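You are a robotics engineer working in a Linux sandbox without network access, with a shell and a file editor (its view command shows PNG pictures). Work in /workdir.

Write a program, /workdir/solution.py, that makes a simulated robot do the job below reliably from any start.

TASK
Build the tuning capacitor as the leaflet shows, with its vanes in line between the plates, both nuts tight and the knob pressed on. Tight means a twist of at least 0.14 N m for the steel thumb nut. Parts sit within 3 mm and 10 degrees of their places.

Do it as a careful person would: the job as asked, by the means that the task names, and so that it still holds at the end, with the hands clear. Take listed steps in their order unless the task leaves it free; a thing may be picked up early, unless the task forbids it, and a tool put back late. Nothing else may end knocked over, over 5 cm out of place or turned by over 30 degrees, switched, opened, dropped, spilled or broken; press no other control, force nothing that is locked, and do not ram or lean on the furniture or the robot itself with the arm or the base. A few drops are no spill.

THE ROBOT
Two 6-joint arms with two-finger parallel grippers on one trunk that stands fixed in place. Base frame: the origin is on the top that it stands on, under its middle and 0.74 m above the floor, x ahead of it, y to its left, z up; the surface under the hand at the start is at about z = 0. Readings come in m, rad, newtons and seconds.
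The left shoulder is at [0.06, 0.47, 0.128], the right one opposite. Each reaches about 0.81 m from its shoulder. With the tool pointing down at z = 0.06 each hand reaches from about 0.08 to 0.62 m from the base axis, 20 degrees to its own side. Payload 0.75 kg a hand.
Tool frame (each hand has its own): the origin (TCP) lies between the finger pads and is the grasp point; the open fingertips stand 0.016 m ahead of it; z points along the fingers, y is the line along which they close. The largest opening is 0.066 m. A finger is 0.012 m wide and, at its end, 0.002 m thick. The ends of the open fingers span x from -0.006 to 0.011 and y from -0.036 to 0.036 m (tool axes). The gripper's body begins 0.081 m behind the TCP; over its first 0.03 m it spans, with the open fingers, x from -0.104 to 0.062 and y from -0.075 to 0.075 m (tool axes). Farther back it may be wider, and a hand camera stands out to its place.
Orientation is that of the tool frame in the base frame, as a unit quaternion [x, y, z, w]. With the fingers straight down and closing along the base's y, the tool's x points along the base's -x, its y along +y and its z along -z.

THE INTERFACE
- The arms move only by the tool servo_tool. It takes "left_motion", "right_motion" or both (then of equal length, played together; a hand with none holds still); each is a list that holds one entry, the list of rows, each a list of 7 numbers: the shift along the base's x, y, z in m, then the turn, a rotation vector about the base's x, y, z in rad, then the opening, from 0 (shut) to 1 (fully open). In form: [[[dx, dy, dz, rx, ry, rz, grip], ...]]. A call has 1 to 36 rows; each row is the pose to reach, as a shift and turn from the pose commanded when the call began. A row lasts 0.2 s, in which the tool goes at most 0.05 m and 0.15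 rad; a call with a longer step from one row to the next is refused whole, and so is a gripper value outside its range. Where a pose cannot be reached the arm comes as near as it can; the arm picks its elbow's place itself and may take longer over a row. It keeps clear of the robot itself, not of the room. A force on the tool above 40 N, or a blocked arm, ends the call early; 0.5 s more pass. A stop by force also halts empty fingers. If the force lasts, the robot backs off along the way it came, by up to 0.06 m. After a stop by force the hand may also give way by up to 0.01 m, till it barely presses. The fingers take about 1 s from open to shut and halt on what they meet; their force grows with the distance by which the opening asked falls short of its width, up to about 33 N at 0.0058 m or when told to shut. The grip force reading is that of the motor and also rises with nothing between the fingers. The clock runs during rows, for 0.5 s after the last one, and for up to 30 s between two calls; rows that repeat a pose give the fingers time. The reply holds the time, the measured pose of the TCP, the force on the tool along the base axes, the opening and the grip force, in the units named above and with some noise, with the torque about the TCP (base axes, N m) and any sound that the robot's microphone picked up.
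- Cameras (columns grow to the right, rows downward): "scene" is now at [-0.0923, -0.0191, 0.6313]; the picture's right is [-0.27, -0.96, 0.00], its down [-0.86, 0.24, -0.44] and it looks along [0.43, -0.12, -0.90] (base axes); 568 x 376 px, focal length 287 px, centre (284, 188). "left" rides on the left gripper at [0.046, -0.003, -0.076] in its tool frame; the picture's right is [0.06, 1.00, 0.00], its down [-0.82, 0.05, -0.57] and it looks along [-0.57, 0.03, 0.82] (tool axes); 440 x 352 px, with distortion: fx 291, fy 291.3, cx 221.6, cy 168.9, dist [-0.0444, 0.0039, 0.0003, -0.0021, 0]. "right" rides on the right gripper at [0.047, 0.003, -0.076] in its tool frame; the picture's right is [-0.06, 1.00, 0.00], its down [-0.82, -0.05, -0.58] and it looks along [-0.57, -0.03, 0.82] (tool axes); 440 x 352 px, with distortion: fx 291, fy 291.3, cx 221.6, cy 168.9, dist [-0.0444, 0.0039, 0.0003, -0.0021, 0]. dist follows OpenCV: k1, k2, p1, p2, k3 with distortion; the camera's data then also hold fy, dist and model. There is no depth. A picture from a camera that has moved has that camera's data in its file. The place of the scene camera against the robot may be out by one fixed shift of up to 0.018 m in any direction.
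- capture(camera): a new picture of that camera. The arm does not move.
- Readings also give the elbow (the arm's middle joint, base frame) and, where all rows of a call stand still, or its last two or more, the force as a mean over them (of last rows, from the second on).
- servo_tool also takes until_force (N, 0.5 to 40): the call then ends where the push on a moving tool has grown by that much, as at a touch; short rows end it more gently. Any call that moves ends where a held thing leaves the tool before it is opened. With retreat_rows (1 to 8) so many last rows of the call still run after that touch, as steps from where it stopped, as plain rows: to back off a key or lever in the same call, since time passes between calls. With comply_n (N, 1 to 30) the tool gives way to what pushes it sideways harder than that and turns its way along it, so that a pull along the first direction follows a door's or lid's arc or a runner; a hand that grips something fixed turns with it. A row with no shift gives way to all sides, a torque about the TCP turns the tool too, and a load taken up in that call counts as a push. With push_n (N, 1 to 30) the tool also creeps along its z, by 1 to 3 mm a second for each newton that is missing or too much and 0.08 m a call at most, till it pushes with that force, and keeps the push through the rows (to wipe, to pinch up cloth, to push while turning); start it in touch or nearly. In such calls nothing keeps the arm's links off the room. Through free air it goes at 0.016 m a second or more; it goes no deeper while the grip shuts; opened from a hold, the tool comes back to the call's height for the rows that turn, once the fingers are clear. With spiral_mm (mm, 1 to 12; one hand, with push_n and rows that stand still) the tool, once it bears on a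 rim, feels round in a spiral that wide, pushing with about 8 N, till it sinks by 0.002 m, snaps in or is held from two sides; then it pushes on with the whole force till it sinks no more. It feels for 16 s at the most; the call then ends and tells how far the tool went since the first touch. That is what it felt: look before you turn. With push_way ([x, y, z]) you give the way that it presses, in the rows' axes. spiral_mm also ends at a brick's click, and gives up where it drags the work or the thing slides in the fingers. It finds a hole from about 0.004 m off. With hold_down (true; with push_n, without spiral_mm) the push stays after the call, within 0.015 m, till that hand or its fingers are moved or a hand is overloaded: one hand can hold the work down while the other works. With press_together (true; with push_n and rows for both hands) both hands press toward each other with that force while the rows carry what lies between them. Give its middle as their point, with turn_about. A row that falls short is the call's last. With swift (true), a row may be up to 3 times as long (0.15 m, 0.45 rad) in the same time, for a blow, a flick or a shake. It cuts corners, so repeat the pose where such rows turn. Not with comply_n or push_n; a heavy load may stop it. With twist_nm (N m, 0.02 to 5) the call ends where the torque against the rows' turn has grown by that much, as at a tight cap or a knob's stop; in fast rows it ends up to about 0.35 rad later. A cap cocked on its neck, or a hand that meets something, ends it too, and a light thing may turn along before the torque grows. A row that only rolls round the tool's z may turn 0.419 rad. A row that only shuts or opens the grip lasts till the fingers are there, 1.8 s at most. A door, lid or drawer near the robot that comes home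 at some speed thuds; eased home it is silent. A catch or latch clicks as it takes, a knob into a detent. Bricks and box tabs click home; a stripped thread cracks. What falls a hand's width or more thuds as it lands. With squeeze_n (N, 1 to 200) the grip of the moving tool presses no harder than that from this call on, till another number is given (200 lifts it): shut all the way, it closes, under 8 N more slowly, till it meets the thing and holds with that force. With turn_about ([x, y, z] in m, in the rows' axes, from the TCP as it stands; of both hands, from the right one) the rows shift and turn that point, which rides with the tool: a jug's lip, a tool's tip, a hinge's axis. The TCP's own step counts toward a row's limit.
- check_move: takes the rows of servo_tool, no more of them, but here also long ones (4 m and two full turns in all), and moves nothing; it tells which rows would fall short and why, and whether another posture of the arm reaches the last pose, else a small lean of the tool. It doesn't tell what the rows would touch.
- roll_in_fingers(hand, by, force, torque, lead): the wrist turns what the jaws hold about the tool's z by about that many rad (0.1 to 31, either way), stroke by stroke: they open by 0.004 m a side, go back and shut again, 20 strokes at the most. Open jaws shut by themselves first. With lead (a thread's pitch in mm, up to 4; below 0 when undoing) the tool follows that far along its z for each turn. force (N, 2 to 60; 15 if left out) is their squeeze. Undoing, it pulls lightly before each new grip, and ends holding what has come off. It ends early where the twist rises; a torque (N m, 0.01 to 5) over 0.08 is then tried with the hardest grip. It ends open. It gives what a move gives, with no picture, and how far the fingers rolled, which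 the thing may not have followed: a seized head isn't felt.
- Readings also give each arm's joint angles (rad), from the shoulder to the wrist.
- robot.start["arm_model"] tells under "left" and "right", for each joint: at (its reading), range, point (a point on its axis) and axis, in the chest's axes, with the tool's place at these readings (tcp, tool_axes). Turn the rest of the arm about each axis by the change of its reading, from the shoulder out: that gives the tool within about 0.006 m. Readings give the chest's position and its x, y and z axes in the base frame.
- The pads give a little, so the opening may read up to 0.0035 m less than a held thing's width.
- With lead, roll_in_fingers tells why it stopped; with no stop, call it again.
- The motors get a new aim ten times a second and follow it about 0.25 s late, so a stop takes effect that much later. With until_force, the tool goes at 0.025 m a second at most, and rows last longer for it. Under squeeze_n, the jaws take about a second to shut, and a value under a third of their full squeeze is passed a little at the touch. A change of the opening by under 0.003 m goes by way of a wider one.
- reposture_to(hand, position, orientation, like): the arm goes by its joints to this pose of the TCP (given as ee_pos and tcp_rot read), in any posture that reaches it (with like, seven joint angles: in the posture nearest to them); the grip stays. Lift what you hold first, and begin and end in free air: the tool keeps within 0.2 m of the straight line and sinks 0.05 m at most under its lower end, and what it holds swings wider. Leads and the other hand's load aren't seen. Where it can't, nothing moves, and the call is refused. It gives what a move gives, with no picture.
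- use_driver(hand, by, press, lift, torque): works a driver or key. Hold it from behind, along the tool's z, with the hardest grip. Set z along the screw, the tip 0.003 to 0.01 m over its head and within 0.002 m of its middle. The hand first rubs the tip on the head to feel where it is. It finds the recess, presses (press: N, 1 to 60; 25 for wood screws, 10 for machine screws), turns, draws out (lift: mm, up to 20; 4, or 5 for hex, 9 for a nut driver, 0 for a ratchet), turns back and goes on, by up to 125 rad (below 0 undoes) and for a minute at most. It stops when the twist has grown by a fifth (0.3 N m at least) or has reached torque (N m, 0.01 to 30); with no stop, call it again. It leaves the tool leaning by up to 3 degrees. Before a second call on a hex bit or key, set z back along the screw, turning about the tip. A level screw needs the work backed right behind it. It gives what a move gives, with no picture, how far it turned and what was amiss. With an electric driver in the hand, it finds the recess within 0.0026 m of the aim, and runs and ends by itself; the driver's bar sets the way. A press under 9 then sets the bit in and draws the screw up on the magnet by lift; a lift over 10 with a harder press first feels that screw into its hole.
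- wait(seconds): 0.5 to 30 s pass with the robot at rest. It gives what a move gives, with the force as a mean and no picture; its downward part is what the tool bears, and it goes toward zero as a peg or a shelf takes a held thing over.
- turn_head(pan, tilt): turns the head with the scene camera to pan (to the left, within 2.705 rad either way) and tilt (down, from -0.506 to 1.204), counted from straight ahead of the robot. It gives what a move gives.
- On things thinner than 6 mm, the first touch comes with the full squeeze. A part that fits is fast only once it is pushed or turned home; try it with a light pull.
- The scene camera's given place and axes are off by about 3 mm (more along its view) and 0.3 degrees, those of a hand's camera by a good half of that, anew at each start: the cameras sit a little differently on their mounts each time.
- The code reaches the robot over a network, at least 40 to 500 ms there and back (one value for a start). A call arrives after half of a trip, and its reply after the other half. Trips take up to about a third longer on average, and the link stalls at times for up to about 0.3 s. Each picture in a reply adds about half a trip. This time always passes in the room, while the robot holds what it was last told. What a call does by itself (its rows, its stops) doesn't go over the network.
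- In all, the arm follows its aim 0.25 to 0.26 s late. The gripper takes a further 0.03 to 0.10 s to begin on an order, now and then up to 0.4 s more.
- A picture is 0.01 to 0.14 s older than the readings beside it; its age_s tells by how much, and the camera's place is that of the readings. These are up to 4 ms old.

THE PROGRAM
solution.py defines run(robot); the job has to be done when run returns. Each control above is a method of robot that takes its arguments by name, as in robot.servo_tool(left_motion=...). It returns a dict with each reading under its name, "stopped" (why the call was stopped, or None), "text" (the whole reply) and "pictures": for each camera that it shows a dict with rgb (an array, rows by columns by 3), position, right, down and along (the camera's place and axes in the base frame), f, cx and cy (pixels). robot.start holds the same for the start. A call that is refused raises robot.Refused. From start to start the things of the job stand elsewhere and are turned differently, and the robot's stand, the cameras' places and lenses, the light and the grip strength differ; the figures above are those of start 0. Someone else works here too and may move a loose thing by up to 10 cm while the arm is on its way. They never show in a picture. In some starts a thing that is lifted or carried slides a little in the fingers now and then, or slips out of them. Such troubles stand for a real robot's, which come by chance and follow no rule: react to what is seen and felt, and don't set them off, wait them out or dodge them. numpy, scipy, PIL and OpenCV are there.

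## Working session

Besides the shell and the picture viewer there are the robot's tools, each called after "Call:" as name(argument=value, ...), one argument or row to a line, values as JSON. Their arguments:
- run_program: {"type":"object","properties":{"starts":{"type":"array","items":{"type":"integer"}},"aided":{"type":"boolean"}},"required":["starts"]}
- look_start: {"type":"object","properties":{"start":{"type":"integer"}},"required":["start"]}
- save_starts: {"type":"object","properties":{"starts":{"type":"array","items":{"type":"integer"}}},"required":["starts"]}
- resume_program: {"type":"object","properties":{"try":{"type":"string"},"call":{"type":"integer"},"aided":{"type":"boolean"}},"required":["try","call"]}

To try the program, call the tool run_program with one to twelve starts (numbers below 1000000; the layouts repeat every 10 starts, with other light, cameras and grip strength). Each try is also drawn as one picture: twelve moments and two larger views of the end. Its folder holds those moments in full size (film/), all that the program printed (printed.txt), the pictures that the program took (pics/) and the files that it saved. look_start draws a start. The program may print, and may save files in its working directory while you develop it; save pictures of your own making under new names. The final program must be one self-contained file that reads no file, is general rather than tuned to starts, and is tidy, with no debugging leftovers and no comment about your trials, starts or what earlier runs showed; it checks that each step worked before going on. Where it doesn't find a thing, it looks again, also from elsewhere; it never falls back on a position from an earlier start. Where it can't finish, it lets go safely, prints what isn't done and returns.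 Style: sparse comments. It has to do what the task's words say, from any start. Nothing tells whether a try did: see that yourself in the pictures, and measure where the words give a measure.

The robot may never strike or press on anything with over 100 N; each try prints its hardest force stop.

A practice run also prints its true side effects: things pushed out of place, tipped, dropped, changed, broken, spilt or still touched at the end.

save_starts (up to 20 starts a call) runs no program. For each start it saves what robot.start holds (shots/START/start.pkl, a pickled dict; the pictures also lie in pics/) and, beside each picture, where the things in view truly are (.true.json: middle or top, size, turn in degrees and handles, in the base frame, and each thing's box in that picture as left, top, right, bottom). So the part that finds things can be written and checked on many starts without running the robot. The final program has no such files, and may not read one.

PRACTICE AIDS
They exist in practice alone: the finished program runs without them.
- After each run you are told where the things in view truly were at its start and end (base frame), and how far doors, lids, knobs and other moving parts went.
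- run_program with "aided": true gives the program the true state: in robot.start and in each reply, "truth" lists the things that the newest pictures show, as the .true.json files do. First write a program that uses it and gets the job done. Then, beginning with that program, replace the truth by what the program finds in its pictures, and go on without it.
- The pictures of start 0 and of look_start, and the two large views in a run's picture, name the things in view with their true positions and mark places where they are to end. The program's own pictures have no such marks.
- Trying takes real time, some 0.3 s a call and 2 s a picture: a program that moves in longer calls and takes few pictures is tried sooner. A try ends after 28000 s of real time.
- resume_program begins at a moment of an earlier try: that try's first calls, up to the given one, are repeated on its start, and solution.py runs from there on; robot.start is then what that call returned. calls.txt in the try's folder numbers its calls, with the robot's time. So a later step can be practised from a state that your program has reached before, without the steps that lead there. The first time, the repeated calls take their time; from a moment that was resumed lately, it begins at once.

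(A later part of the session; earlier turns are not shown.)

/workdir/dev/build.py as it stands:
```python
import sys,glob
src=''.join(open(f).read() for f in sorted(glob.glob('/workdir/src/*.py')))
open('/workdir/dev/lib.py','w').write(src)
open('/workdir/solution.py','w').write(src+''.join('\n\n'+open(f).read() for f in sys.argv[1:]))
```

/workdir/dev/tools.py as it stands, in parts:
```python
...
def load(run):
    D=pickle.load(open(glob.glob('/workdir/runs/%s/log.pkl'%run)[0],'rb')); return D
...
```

```bash
cd /workdir && cat dev/tools.py dev/heldseq.py dev/events.py dev/mkres.py; ls runs/011_start2 | head -20; cat runs/011_start2/pics/*.json 2>/dev/null | head -5; python3 -c "
import json;d=json.load(open('shots/1/pics/000_scene.true.json'));print(d.keys())
for t in d['things']: print(t)"
```

```text
import sys,pickle,glob,os; sys.path.insert(0,'/workdir/dev')
exec(''.join(open(f).read() for f in sorted(glob.glob('/workdir/src/*.py'))))
from mont import mont
np.set_printoptions(precision=2,suppress=True,linewidth=190)
def draw(v,model,T,s=2,im=None,col=(255,0,255)):
    if im is None:
        im=(255*(v.rgb/255.)**0.75).astype(np.uint8)
        im=cv2.resize(im,None,fx=s,fy=s,interpolation=cv2.INTER_CUBIC)
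    E=shown_edges(model,T); uv,n,ok=across(v,T,E)
    for p in uv[ok]: cv2.circle(im,tuple(int(x) for x in np.rint((p+0.5)*s-0.5)),1 if s>2 else 0,col,-1)
    return im
def view_of(d):
    T=d['T']
    v=View(dict(rgb=cv2.imdecode(d['png'],1),f=d['f'][0],fy=d['f'][1],cx=d['c'][0]+.5,cy=d['c'][1]+.5,dist=d['dist'],right=T[:3,0],down=T[:3,1],along=T[:3,2],position=T[:3,3]))
    v.__dict__.update({k:d[k] for k in d if k not in('png','f','c','dist','T')})
    if 'hand' in d and d['hand'] is not None:
        for hull in Fingers(d['width']).hulls(): v.hide(act(d['hand'],hull),3)
    return v
def load(run):
    D=pickle.load(open(glob.glob('/workdir/runs/%s/log.pkl'%run)[0],'rb')); return D
def rect(v,T,a,b,s=5,grid=10):
    xs,ys=np.meshgrid(np.arange(-a,a,1/s),np.arange(b,-b,-1/s))
    uv=v.project(act(T,np.stack([xs,ys,0*xs],-1)*MM))
    im=(255*(v.sample(uv).clip(0,255)/255.)**.7).astype(np.uint8)
    for k in range(-int(a//grid),int(a//grid)+1):
        for j in range(-int(b//grid),int(b//grid)+1):
            cv2.circle(im,(int((k*grid+a)*s),int((b-j*grid)*s)),2 if k==0 or j==0 else 1,(0,255,0),-1)
    return im
def bundle(make,p0,views,Tws,sig=None,its=(5,3,2,1.5,1.5,1.5),loc=None,show=True):
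    """views: list of lists (one per world pose)."""
    names=list(p0); p=np.array([p0[k] for k in names],float); p00=p.copy()
    sig=np.array([(sig or {}).get(k,1.0) for k in names])
    loc=np.sqrt(np.diag(spread(.25,.25,.15,.15) if loc is None else loc))
    flat=[(g,v) for g,vs in enumerate(views) for v in vs]
    Tws=list(Tws); dl=np.zeros((len(flat),6)); n=len(p); G=len(Tws); N=n+6*G+6*len(flat)
    for reach in its:
        M=make(**dict(zip(names,p))); Ms=[make(**dict(zip(names,p+1e-3*e))) for e in np.eye(n)]
        H=np.zeros((N,N)); b=np.zeros(N); res=[]
        for k,(g,v) in enumerate(flat):
            T=inv(v.T)@Tws[g]@exp6(dl[k]); eye=inv(T)[:3,3]
            A=M.edges(eye); on=A[:,6]>0; uv,nr,ok=across(v,T,A); on&=ok
            if on.sum()<5: continue
            f,w=find_edges(v,uv[on],nr[on],reach); r=((f-uv[on])*nr[on]).sum(1)
            J=np.zeros((on.sum(),N))
            for i,m in enumerate(Ms):
                B=m.edges(eye)
                if len(B)==len(A): J[:,i]=((v.px(act(T,B[on,:3]))-uv[on])*nr[on]).sum(1)/1e-3
            for i,d in enumerate(np.eye(6)*1e-5):
                J[:,n+6*g+i]=J[:,n+6*G+6*k+i]=((v.px(act(T@exp6(d),A[on,:3]))-uv[on])*nr[on]).sum(1)/1e-5
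            u=w/(1+(r/max(.35,reach/4))**2)/.4
            H+=(J.T*u)@J; b+=J.T@(u*r); res.append((w*(abs(r)<.8)).mean())
        W=np.r_[sig**-2,np.tile(np.r_[[.02]*3,.003,.003,.1]**-2,G),np.tile(loc**-2,len(flat))]
        b-=W*np.r_[p-p00,np.zeros(6*G),dl.ravel()]; H+=np.diag(W)
        x=np.linalg.solve(H,b); p+=x[:n]; dl+=x[n+6*G:].reshape(-1,6)
        Tws=[T@exp6(x[n+6*g:n+6*g+6]) for g,T in enumerate(Tws)]
    sd=np.sqrt(np.diag(np.linalg.inv(H)))[:n]
    if show:
        print(' '.join('%s=%.2f(%.2f)'%t for t in zip(names,p,sd))); print('scores',np.array(res)); print('poses',[log6(T)*1e3 for T in Tws]); print('local rms',dl.std(0)*1e3)
    M=make(**dict(zip(names,p)))
    return M,[(v,inv(v.T)@Tws[g]@exp6(dl[k])) for k,(g,v) in enumerate(flat)]
def crop(v,M,T,s=4,half=60):
    im=draw(v,M,T,s); c=v.px(act(T,M.corners())).mean(0)
    im=np.pad(im,((half*s,half*s),(half*s,half*s),(0,0))); x,y=(c.clip(0,[v.w,v.h])*s).astype(int)
    return im[y:y+2*half*s,x:x+2*half*s]
def show(run,ids,s=1.5,cols=3,marks=True):
    D=load(run) if isinstance(run,str) else run; ims=[]
    for i in ids:
        d=D['views'][i]; im=(255*(cv2.imdecode(d['png'],1)/255.)**.8).astype(np.uint8)
        im=cv2.resize(im,None,fx=s,fy=s,interpolation=cv2.INTER_CUBIC)
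        for F in d['fits'] if marks else ():
            for p in F['uv']: cv2.circle(im,tuple(int(x) for x in np.rint((p+.5)*s-.5)),0 if s<2.5 else 1,(255,0,255) if F['label']=='held' else (0,255,0),-1)
        cv2.putText(im,'v%d %s'%(i,d['tag']),(5,16),0,.55,(255,255,0),1); ims.append(im)
    h=max(i.shape[0] for i in ims); w=max(i.shape[1] for i in ims)
    ims=[np.pad(i,((0,h-i.shape[0]),(0,w-i.shape[1]),(0,0))) for i in ims]; ims+=[ims[0]*0]*(-len(ims)%cols)
    cv2.imwrite('/tmp/m.png',np.vstack([np.hstack(ims[k:k+cols]) for k in range(0,len(ims),cols)])[...,::-1])
exec(open('/workdir/dev/tools.py').read())
import re
KN={k.name:k for k in Bench.KINDS+list(LYING.values())}
def sequences(run):
    """lists of (view id, line) from each closing of the jaws on"""
    seqs=[]; last=''
    for l in open('/workdir/runs/%s/printed.txt'%run):
        if ' held v' in l:
            i=int(re.findall(r'held v(\d+)',l)[0]); foot=[float(x) for x in re.findall(r'in foot \[(.*?)\]',l)[0].split()]
            if ' jaws ' in last: seqs.append([])
            if seqs: seqs[-1].append((i,foot))
        if 'check' not in l: last=l
    return seqs
"""python3 dev/events.py 011 [starts] -> unusual events of a run"""
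import sys, re, glob, numpy as np
run = sys.argv[1]
for f in sorted(glob.glob('/workdir/runs/%s_start*/printed.txt' % run), key=lambda f: int(re.findall(r'start(\d+)', f)[0])):
    s = re.findall(r'start(\d+)', f)[0]
    if len(sys.argv) > 2 and s not in sys.argv[2:]: continue
    print('==', s); step = ''; n = 0
    for l in open(f):
        l = l.rstrip(); out = None
        nums = lambda t: np.array([float(x) for x in re.findall(r'-?\d+\.?\d*(?:e-?\d+)?', t)])
        if 'STEP' in l: step = l.split('STEP')[1].strip(); n = 0
        elif ' held v' in l:
            by = nums(re.findall(r'by \[(.*?)\]', l)[0]); sc = float(l.split(' held ')[1].split()[1])
            if np.abs(by[:3]).max() > 2.5 or np.abs(by[3:]).max() > 80 or sc < 0.42: out = l.split(' at ')[0] + ' by ' + str(by.round())
        elif 'approach' in l:
            if l.endswith('None'): out = l
            else:
                a = nums(re.findall(r'\[(.*?)\]', l)[1]); b = nums(re.findall(r'array\(\[(.*?)\]', l)[0])
                if np.linalg.norm(a[:2] - b[:2]) > 12 or 'lying' in l: out = re.sub(r'np.float\d+|array', '', l)
        elif 'refine' in l and float(l.split('refine ')[1].split()[1]) < 0.5: out = l[:60]
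        elif ' jaws ' in l and float(l.split('jaws ')[1].split()[0]) < 5: out = l
        elif '!!' in l and 'torque grew' not in l or 'RELAY' in l or 'NOTE' in l: out = l
        elif not l.startswith(('[', ' ', '--', 'real')) and l: out = l
        if out:
            n += 1
            if n <= 6: print('  %-9s' % step, re.sub(r' +', ' ', out)[:135])
"""python3 dev/mkres.py RUN_startN CALL appendix.py -> builds solution.py for resume_program"""
import sys, pickle, base64, zlib, subprocess
run, call, app = sys.argv[1], int(sys.argv[2]), sys.argv[3]
blob = pickle.load(open('/workdir/runs/%s/log.pkl' % run, 'rb'))['states'][call]
open('/tmp/blob.py', 'w').write('import base64, zlib\nBLOB = zlib.decompress(base64.b64decode(%r))\n' % base64.b64encode(zlib.compress(blob)).decode())
subprocess.run(['python3', '/workdir/dev/build.py', '/workdir/dev/hooks.py', '/tmp/blob.py', app], check=True)
calls.txt
film
film.png
log.pkl
pics
printed.txt
solution.py
{"position": [0.3507, 0.4674, 0.3705], "right": [-0.0599, 0.9983, 0.0001], "down": [0.8237, 0.0493, 0.5648], "along": [0.5638, 0.0339, -0.8253], "f": 291.0, "cx": 221.6, "cy": 168.9, "fy": 291.3, "dist": [-0.0444, 0.0039, 0.0003, -0.0021, 0], "model": "radial", "age_s": 0.083}{"position": [0.321, -0.4696, 0.3758], "right": [0.0595, 0.9982, -0.0008], "down": [0.8226, -0.0486, 0.5666], "along": [0.5656, -0.0344, -0.824], "f": 291.0, "cx": 221.6, "cy": 168.9, "fy": 291.3, "dist": [-0.0444, 0.0039, 0.0003, -0.0021, 0], "model": "radial", "age_s": 0.096}{"position": [-0.103, -0.0256, 0.6254], "right": [-0.4081, -0.9129, 0.0], "down": [-0.8509, 0.3804, -0.3624], "along": [0.3308, -0.1479, -0.932], "f": 226.5, "cx": 284.0, "cy": 188.0, "age_s": 0.079}{"position": [0.1875, 0.3985, 0.3265], "right": [0.4263, 0.9045, 0.0012], "down": [0.7375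, -0.3485, 0.5785], "along": [0.5237, -0.2457, -0.8157], "f": 291.0, "cx": 221.6, "cy": 168.9, "fy": 291.3, "dist": [-0.0444, 0.0039, 0.0003, -0.0021, 0], "model": "radial", "age_s": 0.082}{"position": [0.1873, -0.3988, 0.3265], "right": [-0.4222, 0.9065, 0.0052], "down": [0.7404, 0.3414, 0.5791], "along": [0.5232, 0.2484, -0.8152], "f": 291.0, "cx": 221.6, "cy": 168.9, "fy": 291.3, "dist": [-0.0444, 0.0039, 0.0003, -0.0021, 0], "model": "radial", "age_s": 0.087}{"position": [-0.0937, -0.01, 0.6288], "right": [-0.1481, -0.989, 0.0], "down": [-0.9021, 0.1351, -0.4099], "along": [0.4054, -0.0607, -0.9121], "f": 226.5, "cx": 284.0, "cy": 188.0, "age_s": 0.101}{"position": [0.1271, 0.0496, 0.2754], "right": [0.8107, 0.5854, -0.0028], "down": [0.4805, -0.6626, 0.5746], "along": [0.3345, -0.4671, -0.8185], "f": 291.0, "cx": 221.6, "cy": 168.9, "fy": 291.3, "dist": [-0.0444, 0.0039, 0.0003, -0.0021, 0], "model": "radial", "age_s": 0.085}{"position": [0.0773, -0.0536, 0.2466], "right": [-0.0674, 0.9963, 0.053], "down": [0.7707, 0.0182, 0.6369], "along": [0.6337, 0.0837, -0.769], "f": 291.0, "cx": 221.6, "cy": 168.9, "fy": 291.3, "dist": [-0.0444, 0.0039, 0.0003, -0.0021, 0], "model": "radial", "age_s": 0.088}{"position": [0.2979, 0.0131, 0.2552], "right": [0.5948, -0.8033, -0.0331], "down": [-0.6873, -0.5294, 0.4974], "along": [-0.4169, -0.2731, -0.8669], "f": 291.0, "cx": 221.6, "cy": 168.9, "fy": 291.3, "dist": [-0.0444, 0.0039, 0.0003, -0.0021, 0], "model": "radial", "age_s": 0.081}{"position": [0.1778, 0.1557, 0.2333], "right": [0.9923, 0.121, 0.0273], "down": [0.055, -0.6261, 0.7778], "along": [0.1112, -0.7703, -0.6279], "f": 291.0, "cx": 221.6, "cy": 168.9, "fy": 291.3, "dist": [-0.0444, 0.0039, 0.0003, -0.0021, 0], "model": "radial", "age_s": 0.074}{"position": [0.1654, 0.0227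, 0.2449], "right": [0.9291, 0.3588, 0.0903], "down": [0.2569, -0.8014, 0.5403], "along": [0.2662, -0.4787, -0.8367], "f": 291.0, "cx": 221.6, "cy": 168.9, "fy": 291.3, "dist": [-0.0444, 0.0039, 0.0003, -0.0021, 0], "model": "radial", "age_s": 0.1}{"position": [0.1103, -0.1802, 0.2738], "right": [-0.7766, 0.6299, -0.0037], "down": [0.5139, 0.6371, 0.5745], "along": [0.3643, 0.4443, -0.8185], "f": 291.0, "cx": 221.6, "cy": 168.9, "fy": 291.3, "dist": [-0.0444, 0.0039, 0.0003, -0.0021, 0], "model": "radial", "age_s": 0.077}{"position": [0.0727, -0.0567, 0.2442], "right": [0.1174, 0.9931, 0.0069], "down": [0.812, -0.1, 0.575], "along": [0.5717, -0.062, -0.8181], "f": 291.0, "cx": 221.6, "cy": 168.9, "fy": 291.3, "dist": [-0.0444, 0.0039, 0.0003, -0.0021, 0], "model": "radial", "age_s": 0.077}{"position": [0.2934, -0.1345, 0.2451], "right": [-0.6239, -0.7814, 0.0126], "down": [-0.6288, 0.5115, 0.5856], "along": [-0.464, 0.3575, -0.8105], "f": 291.0, "cx": 221.6, "cy": 168.9, "fy": 291.3, "dist": [-0.0444, 0.0039, 0.0003, -0.0021, 0], "model": "radial", "age_s": 0.076}{"position": [0.164, -0.2792, 0.2354], "right": [-0.9792, 0.1984, 0.0419], "down": [0.1471, 0.5523, 0.8206], "along": [0.1397, 0.8097, -0.57], "f": 291.0, "cx": 221.6, "cy": 168.9, "fy": 291.3, "dist": [-0.0444, 0.0039, 0.0003, -0.0021, 0], "model": "radial", "age_s": 0.079}{"position": [0.1572, -0.1481, 0.2369], "right": [-0.9187, 0.395, 0.0001], "down": [0.3235, 0.752, 0.5744], "along": [0.2268, 0.5278, -0.8186], "f": 291.0, "cx": 221.6, "cy": 168.9, "fy": 291.3, "dist": [-0.0444, 0.0039, 0.0003, -0.0021, 0], "model": "radial", "age_s": 0.072}{"position": [-0.0937, -0.01, 0.6288], "right": [-0.1481, -0.989, 0.0], "down": [-0.9021, 0.1351, -0.4099], "along": [0.4054, -0.0607, -0.9121], "f": 226.5, "cx": 284.0,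 "cy": 188.0, "age_s": 0.086}{"position": [0.329, -0.2797, 0.2403], "right": [-0.9966, 0.081, 0.0123], "down": [0.0729, 0.8093, 0.5827], "along": [0.0372, 0.5817, -0.8125], "f": 291.0, "cx": 221.6, "cy": 168.9, "fy": 291.3, "dist": [-0.0444, 0.0039, 0.0003, -0.0021, 0], "model": "radial", "age_s": 0.101}{"position": [0.3234, -0.2122, 0.2307], "right": [-0.9937, 0.1113, 0.0039], "down": [0.0924, 0.805, 0.586], "along": [0.0621, 0.5828, -0.8102], "f": 291.0, "cx": 221.6, "cy": 168.9, "fy": 291.3, "dist": [-0.0444, 0.0039, 0.0003, -0.0021, 0], "model": "radial", "age_s": 0.084}{"position": [0.3257, -0.2361, 0.2298], "right": [-0.9961, 0.0878, 0.0108], "down": [0.0774, 0.8058, 0.5871], "along": [0.0429, 0.5857, -0.8094], "f": 291.0, "cx": 221.6, "cy": 168.9, "fy": 291.3, "dist": [-0.0444, 0.0039, 0.0003, -0.0021, 0], "model": "radial", "age_s": 0.072}{"position": [0.3238, -0.2369, 0.1603], "right": [-0.9958, 0.0915, 0.0026], "down": [0.0756, 0.8061, 0.587], "along": [0.0516, 0.5847, -0.8096], "f": 291.0, "cx": 221.6, "cy": 168.9, "fy": 291.3, "dist": [-0.0444, 0.0039, 0.0003, -0.0021, 0], "model": "radial", "age_s": 0.1}{"position": [0.1284, -0.0587, 0.3051], "right": [0.0591, 0.9982, -0.0137], "down": [0.8247, -0.0411, 0.5642], "along": [0.5625, -0.0446, -0.8256], "f": 291.0, "cx": 221.6, "cy": 168.9, "fy": 291.3, "dist": [-0.0444, 0.0039, 0.0003, -0.0021, 0], "model": "radial", "age_s": 0.079}{"position": [0.1287, -0.0609, 0.1991], "right": [0.0762, 0.997, -0.0056], "down": [0.8246, -0.0599, 0.5626], "along": [0.5605, -0.0475, -0.8267], "f": 291.0, "cx": 221.6, "cy": 168.9, "fy": 291.3, "dist": [-0.0444, 0.0039, 0.0003, -0.0021, 0], "model": "radial", "age_s": 0.101}{"position": [0.1301, -0.0604, 0.1802], "right": [0.0681, 0.9977, 0.0006], "down": [0.8254, -0.0567, 0.5617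], "along": [0.5605, -0.0378, -0.8273], "f": 291.0, "cx": 221.6, "cy": 168.9, "fy": 291.3, "dist": [-0.0444, 0.0039, 0.0003, -0.0021, 0], "model": "radial", "age_s": 0.104}{"position": [0.1301, -0.0604, 0.1681], "right": [0.0692, 0.9976, 0.0027], "down": [0.825, -0.0587, 0.5622], "along": [0.5609, -0.0367, -0.8271], "f": 291.0, "cx": 221.6, "cy": 168.9, "fy": 291.3, "dist": [-0.0444, 0.0039, 0.0003, -0.0021, 0], "model": "radial", "age_s": 0.089}{"position": [0.0767, -0.061, 0.2429], "right": [0.0611, 0.9981, -0.0008], "down": [0.8217, -0.0498, 0.5677], "along": [0.5666, -0.0353, -0.8232], "f": 291.0, "cx": 221.6, "cy": 168.9, "fy": 291.3, "dist": [-0.0444, 0.0039, 0.0003, -0.0021, 0], "model": "radial", "age_s": 0.1}{"position": [0.1045, 0.2663, 0.2476], "right": [0.9943, 0.0743, 0.0768], "down": [0.0232, -0.8516, 0.5237], "along": [0.1043, -0.5189, -0.8484], "f": 291.0, "cx": 221.6, "cy": 168.9, "fy": 291.3, "dist": [-0.0444, 0.0039, 0.0003, -0.0021, 0], "model": "radial", "age_s": 0.081}{"position": [0.1063, 0.2486, 0.1242], "right": [0.9982, 0.0401, 0.0462], "down": [0.0043, -0.7999, 0.6001], "along": [0.0611, -0.5988, -0.7986], "f": 291.0, "cx": 221.6, "cy": 168.9, "fy": 291.3, "dist": [-0.0444, 0.0039, 0.0003, -0.0021, 0], "model": "r< truncated 53782 characters >: "radial", "age_s": 0.092}{"position": [-0.0002, -0.2158, 0.1149], "right": [-0.1776, 0.9841, -0.0041], "down": [0.8077, 0.1481, 0.5706], "along": [0.5622, 0.0981, -0.8211], "f": 291.0, "cx": 221.6, "cy": 168.9, "fy": 291.3, "dist": [-0.0444, 0.0039, 0.0003, -0.0021, 0], "model": "radial", "age_s": 0.097}{"position": [0.0003, -0.2161, 0.0973], "right": [-0.1811, 0.9834, -0.0112], "down": [0.8074, 0.1553, 0.5692], "along": [0.5615, 0.094, -0.8221], "f": 291.0, "cx": 221.6, "cy": 168.9, "fy": 291.3, "dist":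 [-0.0444, 0.0039, 0.0003, -0.0021, 0], "model": "radial", "age_s": 0.091}{"position": [0.1444, -0.028, 0.25], "right": [0.0845, 0.9964, -0.0068], "down": [0.8138, -0.065, 0.5775], "along": [0.575, -0.0544, -0.8164], "f": 291.0, "cx": 221.6, "cy": 168.9, "fy": 291.3, "dist": [-0.0444, 0.0039, 0.0003, -0.0021, 0], "model": "radial", "age_s": 0.101}{"position": [0.154, -0.0049, 0.2346], "right": [0.0851, 0.9963, 0.0025], "down": [0.8181, -0.0712, 0.5706], "along": [0.5688, -0.0466, -0.8212], "f": 291.0, "cx": 221.6, "cy": 168.9, "fy": 291.3, "dist": [-0.0444, 0.0039, 0.0003, -0.0021, 0], "model": "radial", "age_s": 0.073}{"position": [0.155, -0.0038, 0.2163], "right": [0.086, 0.9963, 0.0024], "down": [0.8138, -0.0716, 0.5769], "along": [0.5748, -0.0477, -0.8169], "f": 291.0, "cx": 221.6, "cy": 168.9, "fy": 291.3, "dist": [-0.0444, 0.0039, 0.0003, -0.0021, 0], "model": "radial", "age_s": 0.086}{"position": [0.1548, -0.0034, 0.1929], "right": [0.0867, 0.9962, -0.0032], "down": [0.809, -0.0686, 0.5838], "along": [0.5814, -0.0533, -0.8119], "f": 291.0, "cx": 221.6, "cy": 168.9, "fy": 291.3, "dist": [-0.0444, 0.0039, 0.0003, -0.0021, 0], "model": "radial", "age_s": 0.101}{"position": [0.155, -0.0032, 0.1889], "right": [0.0869, 0.9962, -0.0039], "down": [0.8091, -0.0682, 0.5836], "along": [0.5811, -0.0539, -0.812], "f": 291.0, "cx": 221.6, "cy": 168.9, "fy": 291.3, "dist": [-0.0444, 0.0039, 0.0003, -0.0021, 0], "model": "radial", "age_s": 0.079}{"position": [0.1042, -0.0042, 0.2402], "right": [0.0812, 0.9967, -0.0018], "down": [0.8184, -0.0656, 0.5709], "along": [0.5688, -0.0478, -0.821], "f": 291.0, "cx": 221.6, "cy": 168.9, "fy": 291.3, "dist": [-0.0444, 0.0039, 0.0003, -0.0021, 0], "model": "radial", "age_s": 0.094}{"position": [-0.0502, -0.2937, 0.2477], "right": [-0.4259, 0.9047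, 0.0084], "down": [0.7481, 0.3469, 0.5657], "along": [0.5089, 0.2472, -0.8246], "f": 291.0, "cx": 221.6, "cy": 168.9, "fy": 291.3, "dist": [-0.0444, 0.0039, 0.0003, -0.0021, 0], "model": "radial", "age_s": 0.101}{"position": [0.0186, -0.2746, 0.1153], "right": [-0.9962, 0.0878, -0.0014], "down": [0.0712, 0.8177, 0.5712], "along": [0.0514, 0.5689, -0.8208], "f": 291.0, "cx": 221.6, "cy": 168.9, "fy": 291.3, "dist": [-0.0444, 0.0039, 0.0003, -0.0021, 0], "model": "radial", "age_s": 0.083}{"position": [0.0191, -0.2959, 0.1162], "right": [-0.9961, 0.0874, 0.0067], "down": [0.0754, 0.8161, 0.573], "along": [0.0446, 0.5713, -0.8195], "f": 291.0, "cx": 221.6, "cy": 168.9, "fy": 291.3, "dist": [-0.0444, 0.0039, 0.0003, -0.0021, 0], "model": "radial", "age_s": 0.091}{"position": [0.0194, -0.2953, 0.0933], "right": [-0.9964, 0.0846, 0.0076], "down": [0.0741, 0.8217, 0.5651], "along": [0.0416, 0.5636, -0.825], "f": 291.0, "cx": 221.6, "cy": 168.9, "fy": 291.3, "dist": [-0.0444, 0.0039, 0.0003, -0.0021, 0], "model": "radial", "age_s": 0.098}{"position": [0.1369, -0.0684, 0.2459], "right": [0.0912, 0.9958, -0.0071], "down": [0.8177, -0.0708, 0.5712], "along": [0.5683, -0.0579, -0.8208], "f": 291.0, "cx": 221.6, "cy": 168.9, "fy": 291.3, "dist": [-0.0444, 0.0039, 0.0003, -0.0021, 0], "model": "radial", "age_s": 0.099}{"position": [0.1594, -0.1136, 0.2311], "right": [0.0855, 0.9963, -0.0051], "down": [0.8353, -0.0689, 0.5455], "along": [0.5432, -0.0509, -0.8381], "f": 291.0, "cx": 221.6, "cy": 168.9, "fy": 291.3, "dist": [-0.0444, 0.0039, 0.0003, -0.0021, 0], "model": "radial", "age_s": 0.074}{"position": [0.1598, -0.1137, 0.2142], "right": [0.0887, 0.9961, -0.0063], "down": [0.8345, -0.071, 0.5466], "along": [0.5439, -0.0538, -0.8374], "f": 291.0, "cx": 221.6, "cy": 168.9, "fy": 291.3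, "dist": [-0.0444, 0.0039, 0.0003, -0.0021, 0], "model": "radial", "age_s": 0.104}{"position": [0.1594, -0.1154, 0.1914], "right": [0.0885, 0.9961, -0.0037], "down": [0.8338, -0.072, 0.5474], "along": [0.545, -0.0516, -0.8368], "f": 291.0, "cx": 221.6, "cy": 168.9, "fy": 291.3, "dist": [-0.0444, 0.0039, 0.0003, -0.0021, 0], "model": "radial", "age_s": 0.079}{"position": [0.1551, -0.1133, 0.1867], "right": [0.094, 0.9955, -0.0156], "down": [0.8028, -0.0666, 0.5925], "along": [0.5887, -0.0681, -0.8054], "f": 291.0, "cx": 221.6, "cy": 168.9, "fy": 291.3, "dist": [-0.0444, 0.0039, 0.0003, -0.0021, 0], "model": "radial", "age_s": 0.073}{"position": [0.1054, -0.1151, 0.2458], "right": [0.0909, 0.9959, 0.0002], "down": [0.8198, -0.0749, 0.5678], "along": [0.5655, -0.0514, -0.8232], "f": 291.0, "cx": 221.6, "cy": 168.9, "fy": 291.3, "dist": [-0.0444, 0.0039, 0.0003, -0.0021, 0], "model": "radial", "age_s": 0.075}{"position": [0.3177, -0.1462, 0.2428], "right": [-0.9958, 0.0896, 0.0205], "down": [0.0849, 0.8107, 0.5792], "along": [0.0352, 0.5785, -0.8149], "f": 291.0, "cx": 221.6, "cy": 168.9, "fy": 291.3, "dist": [-0.0444, 0.0039, 0.0003, -0.0021, 0], "model": "radial", "age_s": 0.073}{"position": [0.3171, -0.1244, 0.1279], "right": [-0.9955, 0.0938, 0.0035], "down": [0.0785, 0.811, 0.5797], "along": [0.0515, 0.5775, -0.8149], "f": 291.0, "cx": 221.6, "cy": 168.9, "fy": 291.3, "dist": [-0.0444, 0.0039, 0.0003, -0.0021, 0], "model": "radial", "age_s": 0.079}{"position": [0.3166, -0.1087, 0.1278], "right": [-0.9955, 0.0935, 0.0104], "down": [0.0822, 0.8105, 0.58], "along": [0.0458, 0.5783, -0.8146], "f": 291.0, "cx": 221.6, "cy": 168.9, "fy": 291.3, "dist": [-0.0444, 0.0039, 0.0003, -0.0021, 0], "model": "radial", "age_s": 0.087}{"position": [0.3174, -0.1083, 0.1079], "right": [-0.9956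, 0.093, 0.0074], "down": [0.0803, 0.8139, 0.5755], "along": [0.0475, 0.5735, -0.8178], "f": 291.0, "cx": 221.6, "cy": 168.9, "fy": 291.3, "dist": [-0.0444, 0.0039, 0.0003, -0.0021, 0], "model": "radial", "age_s": 0.088}{"position": [0.1414, -0.1264, 0.2466], "right": [-0.9964, 0.085, 0.0079], "down": [0.0739, 0.8132, 0.5772], "along": [0.0426, 0.5757, -0.8165], "f": 291.0, "cx": 221.6, "cy": 168.9, "fy": 291.3, "dist": [-0.0444, 0.0039, 0.0003, -0.0021, 0], "model": "radial", "age_s": 0.08}{"position": [0.2311, -0.1274, 0.2469], "right": [-0.9959, 0.0906, 0.0035], "down": [0.0759, 0.8119, 0.5788], "along": [0.0497, 0.5767, -0.8155], "f": 291.0, "cx": 221.6, "cy": 168.9, "fy": 291.3, "dist": [-0.0444, 0.0039, 0.0003, -0.0021, 0], "model": "radial", "age_s": 0.072}{"position": [0.1874, -0.1072, 0.2341], "right": [-0.9956, 0.0925, 0.0128], "down": [0.0831, 0.8147, 0.5738], "along": [0.0426, 0.5724, -0.8189], "f": 291.0, "cx": 221.6, "cy": 168.9, "fy": 291.3, "dist": [-0.0444, 0.0039, 0.0003, -0.0021, 0], "model": "radial", "age_s": 0.09}{"position": [0.1869, -0.1084, 0.2171], "right": [-0.996, 0.0892, 0.006], "down": [0.0764, 0.8161, 0.5729], "along": [0.0462, 0.571, -0.8196], "f": 291.0, "cx": 221.6, "cy": 168.9, "fy": 291.3, "dist": [-0.0444, 0.0039, 0.0003, -0.0021, 0], "model": "radial", "age_s": 0.093}{"position": [0.1867, -0.1074, 0.2068], "right": [-0.996, 0.0891, 0.0059], "down": [0.0764, 0.816, 0.573], "along": [0.0463, 0.5712, -0.8195], "f": 291.0, "cx": 221.6, "cy": 168.9, "fy": 291.3, "dist": [-0.0444, 0.0039, 0.0003, -0.0021, 0], "model": "radial", "age_s": 0.085}{"position": [0.1873, -0.1066, 0.193], "right": [-0.996, 0.089, 0.0063], "down": [0.0765, 0.817, 0.5716], "along": [0.0457, 0.5698, -0.8205], "f": 291.0, "cx": 221.6, "cy": 168.9, "fy": 291.3, "dist":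 [-0.0444, 0.0039, 0.0003, -0.0021, 0], "model": "radial", "age_s": 0.073}{"position": [0.1979, -0.1574, 0.2431], "right": [-0.9958, 0.0906, 0.0111], "down": [0.0801, 0.8104, 0.5805], "along": [0.0435, 0.5789, -0.8142], "f": 291.0, "cx": 221.6, "cy": 168.9, "fy": 291.3, "dist": [-0.0444, 0.0039, 0.0003, -0.0021, 0], "model": "radial", "age_s": 0.071}{"position": [0.0155, -0.0347, 0.2438], "right": [-0.4294, 0.9031, -0.005], "down": [0.7396, 0.3548, 0.572], "along": [0.5184, 0.2418, -0.8203], "f": 291.0, "cx": 221.6, "cy": 168.9, "fy": 291.3, "dist": [-0.0444, 0.0039, 0.0003, -0.0021, 0], "model": "radial", "age_s": 0.076}{"position": [0.0719, -0.0026, 0.1367], "right": [-0.4255, 0.9049, 0.0094], "down": [0.7456, 0.3446, 0.5704], "along": [0.5129, 0.2498, -0.8213], "f": 291.0, "cx": 221.6, "cy": 168.9, "fy": 291.3, "dist": [-0.0444, 0.0039, 0.0003, -0.0021, 0], "model": "radial", "age_s": 0.092}{"position": [0.0528, -0.0139, 0.1267], "right": [-0.4248, 0.9052, -0.0036], "down": [0.7458, 0.3522, 0.5654], "along": [0.5131, 0.2375, -0.8248], "f": 291.0, "cx": 221.6, "cy": 168.9, "fy": 291.3, "dist": [-0.0444, 0.0039, 0.0003, -0.0021, 0], "model": "radial", "age_s": 0.104}{"position": [0.0528, -0.0137, 0.1018], "right": [-0.4205, 0.9073, 0.0061], "down": [0.7456, 0.3416, 0.5723], "along": [0.5171, 0.2452, -0.82], "f": 291.0, "cx": 221.6, "cy": 168.9, "fy": 291.3, "dist": [-0.0444, 0.0039, 0.0003, -0.0021, 0], "model": "radial", "age_s": 0.091}{"position": [0.126, -0.0152, 0.2468], "right": [0.0893, 0.996, 0.0056], "down": [0.8181, -0.0766, 0.5699], "along": [0.5681, -0.0463, -0.8217], "f": 291.0, "cx": 221.6, "cy": 168.9, "fy": 291.3, "dist": [-0.0444, 0.0039, 0.0003, -0.0021, 0], "model": "radial", "age_s": 0.094}{"position": [0.1533, -0.0047, 0.2349], "right": [0.0907, 0.9957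, 0.0147], "down": [0.8136, -0.0826, 0.5755], "along": [0.5742, -0.0403, -0.8177], "f": 291.0, "cx": 221.6, "cy": 168.9, "fy": 291.3, "dist": [-0.0444, 0.0039, 0.0003, -0.0021, 0], "model": "radial", "age_s": 0.083}{"position": [0.1543, -0.0032, 0.2139], "right": [0.0991, 0.9951, 0.0062], "down": [0.8137, -0.0846, 0.575], "along": [0.5727, -0.0518, -0.8181], "f": 291.0, "cx": 221.6, "cy": 168.9, "fy": 291.3, "dist": [-0.0444, 0.0039, 0.0003, -0.0021, 0], "model": "radial", "age_s": 0.086}{"position": [0.1544, -0.0033, 0.2084], "right": [0.0994, 0.9951, 0.0067], "down": [0.8131, -0.0851, 0.576], "along": [0.5737, -0.0518, -0.8174], "f": 291.0, "cx": 221.6, "cy": 168.9, "fy": 291.3, "dist": [-0.0444, 0.0039, 0.0003, -0.0021, 0], "model": "radial", "age_s": 0.084}{"position": [0.2307, 0.0274, 0.2065], "right": [0.7621, -0.6474, 0.0021], "down": [-0.5262, -0.6174, 0.5848], "along": [-0.3773, -0.4467, -0.8112], "f": 291.0, "cx": 221.6, "cy": 168.9, "fy": 291.3, "dist": [-0.0444, 0.0039, 0.0003, -0.0021, 0], "model": "radial", "age_s": 0.097}{"position": [0.2309, 0.0275, 0.2101], "right": [0.7597, -0.6499, -0.0192], "down": [-0.5233, -0.6288, 0.5751], "along": [-0.3859, -0.4268, -0.8179], "f": 291.0, "cx": 221.6, "cy": 168.9, "fy": 291.3, "dist": [-0.0444, 0.0039, 0.0003, -0.0021, 0], "model": "radial", "age_s": 0.079}{"position": [0.2292, 0.0281, 0.2046], "right": [0.759, -0.6509, -0.0169], "down": [-0.5205, -0.622, 0.585], "along": [-0.3913, -0.4351, -0.8109], "f": 291.0, "cx": 221.6, "cy": 168.9, "fy": 291.3, "dist": [-0.0444, 0.0039, 0.0003, -0.0021, 0], "model": "radial", "age_s": 0.091}{"position": [0.232, 0.0281, 0.2087], "right": [0.7566, -0.6537, -0.0133], "down": [-0.5266, -0.6213, 0.5803], "along": [-0.3876, -0.4321, -0.8143], "f": 291.0, "cx": 221.6, "cy": 168.9, "fy":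 291.3, "dist": [-0.0444, 0.0039, 0.0003, -0.0021, 0], "model": "radial", "age_s": 0.076}{"position": [0.2304, 0.0287, 0.2043], "right": [0.7573, -0.653, -0.0104], "down": [-0.528, -0.6216, 0.5786], "along": [-0.3843, -0.4327, -0.8156], "f": 291.0, "cx": 221.6, "cy": 168.9, "fy": 291.3, "dist": [-0.0444, 0.0039, 0.0003, -0.0021, 0], "model": "radial", "age_s": 0.097}{"position": [0.2315, 0.0263, 0.2038], "right": [0.7553, -0.6553, -0.01], "down": [-0.5281, -0.6176, 0.5829], "along": [-0.3881, -0.435, -0.8125], "f": 291.0, "cx": 221.6, "cy": 168.9, "fy": 291.3, "dist": [-0.0444, 0.0039, 0.0003, -0.0021, 0], "model": "radial", "age_s": 0.08}{"position": [0.2305, 0.0298, 0.2025], "right": [0.7586, -0.6515, -0.0074], "down": [-0.5294, -0.6231, 0.5759], "along": [-0.3798, -0.433, -0.8175], "f": 291.0, "cx": 221.6, "cy": 168.9, "fy": 291.3, "dist": [-0.0444, 0.0039, 0.0003, -0.0021, 0], "model": "radial", "age_s": 0.1}dict_keys(['time_s', 'things'])
{'name': 'square shaft', 'centre': [0.329, -0.192, 0.068], 'size': [0.017, 0.017, 0.118], 'yaw': -90.0, 'tilt': 0, 'foot_top_z': [0.009, 0.127], 'box': [322, 139, 331, 165]}
{'name': 'fixed plate', 'centre': [0.099, 0.144, 0.02], 'size': [0.132, 0.043, 0.002], 'yaw': -90.0, 'tilt': 0, 'foot_top_z': [0.019, 0.021], 'box': [179, 251, 237, 277]}
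{'name': 'brass sleeve', 'centre': [0.305, -0.232, 0.016], 'size': [0.014, 0.014, 0.014], 'yaw': -112.0, 'tilt': 0, 'foot_top_z': [0.009, 0.023], 'box': [337, 167, 342, 174]}
{'name': 'brass sleeve', 'centre': [0.244, -0.384, 0.007], 'size': [0.014, 0.014, 0.014], 'yaw': 177.0, 'tilt': 0, 'foot_top_z': [0.0, 0.014], 'box': [393, 179, 400, 186]}
{'name': 'fixed plate', 'centre': [0.179, 0.144, 0.02], 'size': [0.132, 0.043, 0.002], 'yaw': -90.0, 'tilt': 0, 'foot_top_z': [0.019, 0.021], 'box': [180, 221, 235, 244]}
{'name': 'brass sleeve', 'centre': [0.039, -0.293, 0.007], 'size': [0.014, 0.014, 0.014], 'yaw': 155.0, 'tilt': 0, 'foot_top_z': [0.0, 0.014], 'box': [390, 255, 398, 263]}
{'name': 'brass sleeve', 'centre': [0.103, -0.233, 0.016], 'size': [0.014, 0.014, 0.014], 'yaw': 119.0, 'tilt': 0, 'foot_top_z': [0.009, 0.023], 'box': [359, 233, 366, 240]}
{'name': 'fixed plate', 'centre': [0.259, 0.144, 0.02], 'size': [0.132, 0.043, 0.002], 'yaw': -90.0, 'tilt': 0, 'foot_top_z': [0.019, 0.021], 'box': [181, 194, 233, 214]}
{'name': 'brass sleeve', 'centre': [0.121, -0.196, 0.016], 'size': [0.014, 0.014, 0.014], 'yaw': -170.0, 'tilt': 0, 'foot_top_z': [0.009, 0.023], 'box': [343, 229, 349, 236]}
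{'name': 'brass sleeve', 'centre': [0.07, -0.19, 0.016], 'size': [0.014, 0.014, 0.014], 'yaw': -59.0, 'tilt': 0, 'foot_top_z': [0.009, 0.023], 'box': [346, 249, 353, 256]}
{'name': 'fixed plate', 'centre': [0.339, 0.144, 0.02], 'size': [0.132, 0.043, 0.002], 'yaw': -90.0, 'tilt': 0, 'foot_top_z': [0.019, 0.021], 'box': [182, 170, 231, 188]}
{'name': 'brass sleeve', 'centre': [0.394, -0.326, 0.006], 'size': [0.014, 0.014, 0.014], 'yaw': -83.0, 'tilt': 90, 'foot_top_z': [-0.003, 0.016]}
{'name': 'brass sleeve', 'centre': [0.36, -0.163, 0.016], 'size': [0.014, 0.014, 0.014], 'yaw': 39.0, 'tilt': 0, 'foot_top_z': [0.009, 0.023]}
{'name': 'copper vane', 'centre': [0.109, -0.302, 0.017], 'size': [0.091, 0.056, 0.016], 'yaw': -90.0, 'tilt': 0, 'foot_top_z': [0.009, 0.025], 'box': [371, 221, 407, 242]}
{'name': 'copper vane', 'centre': [0.197, -0.302, 0.017], 'size': [0.091, 0.056, 0.016], 'yaw': -90.0, 'tilt': 0, 'foot_top_z': [0.009, 0.025], 'box': [360, 192, 394, 210]}
{'name': 'copper vane', 'centre': [0.285, -0.302, 0.017], 'size': [0.091, 0.056, 0.016], 'yaw': -90.0, 'tilt': 0, 'foot_top_z': [0.009, 0.025], 'box': [350, 166, 382, 182]}
```

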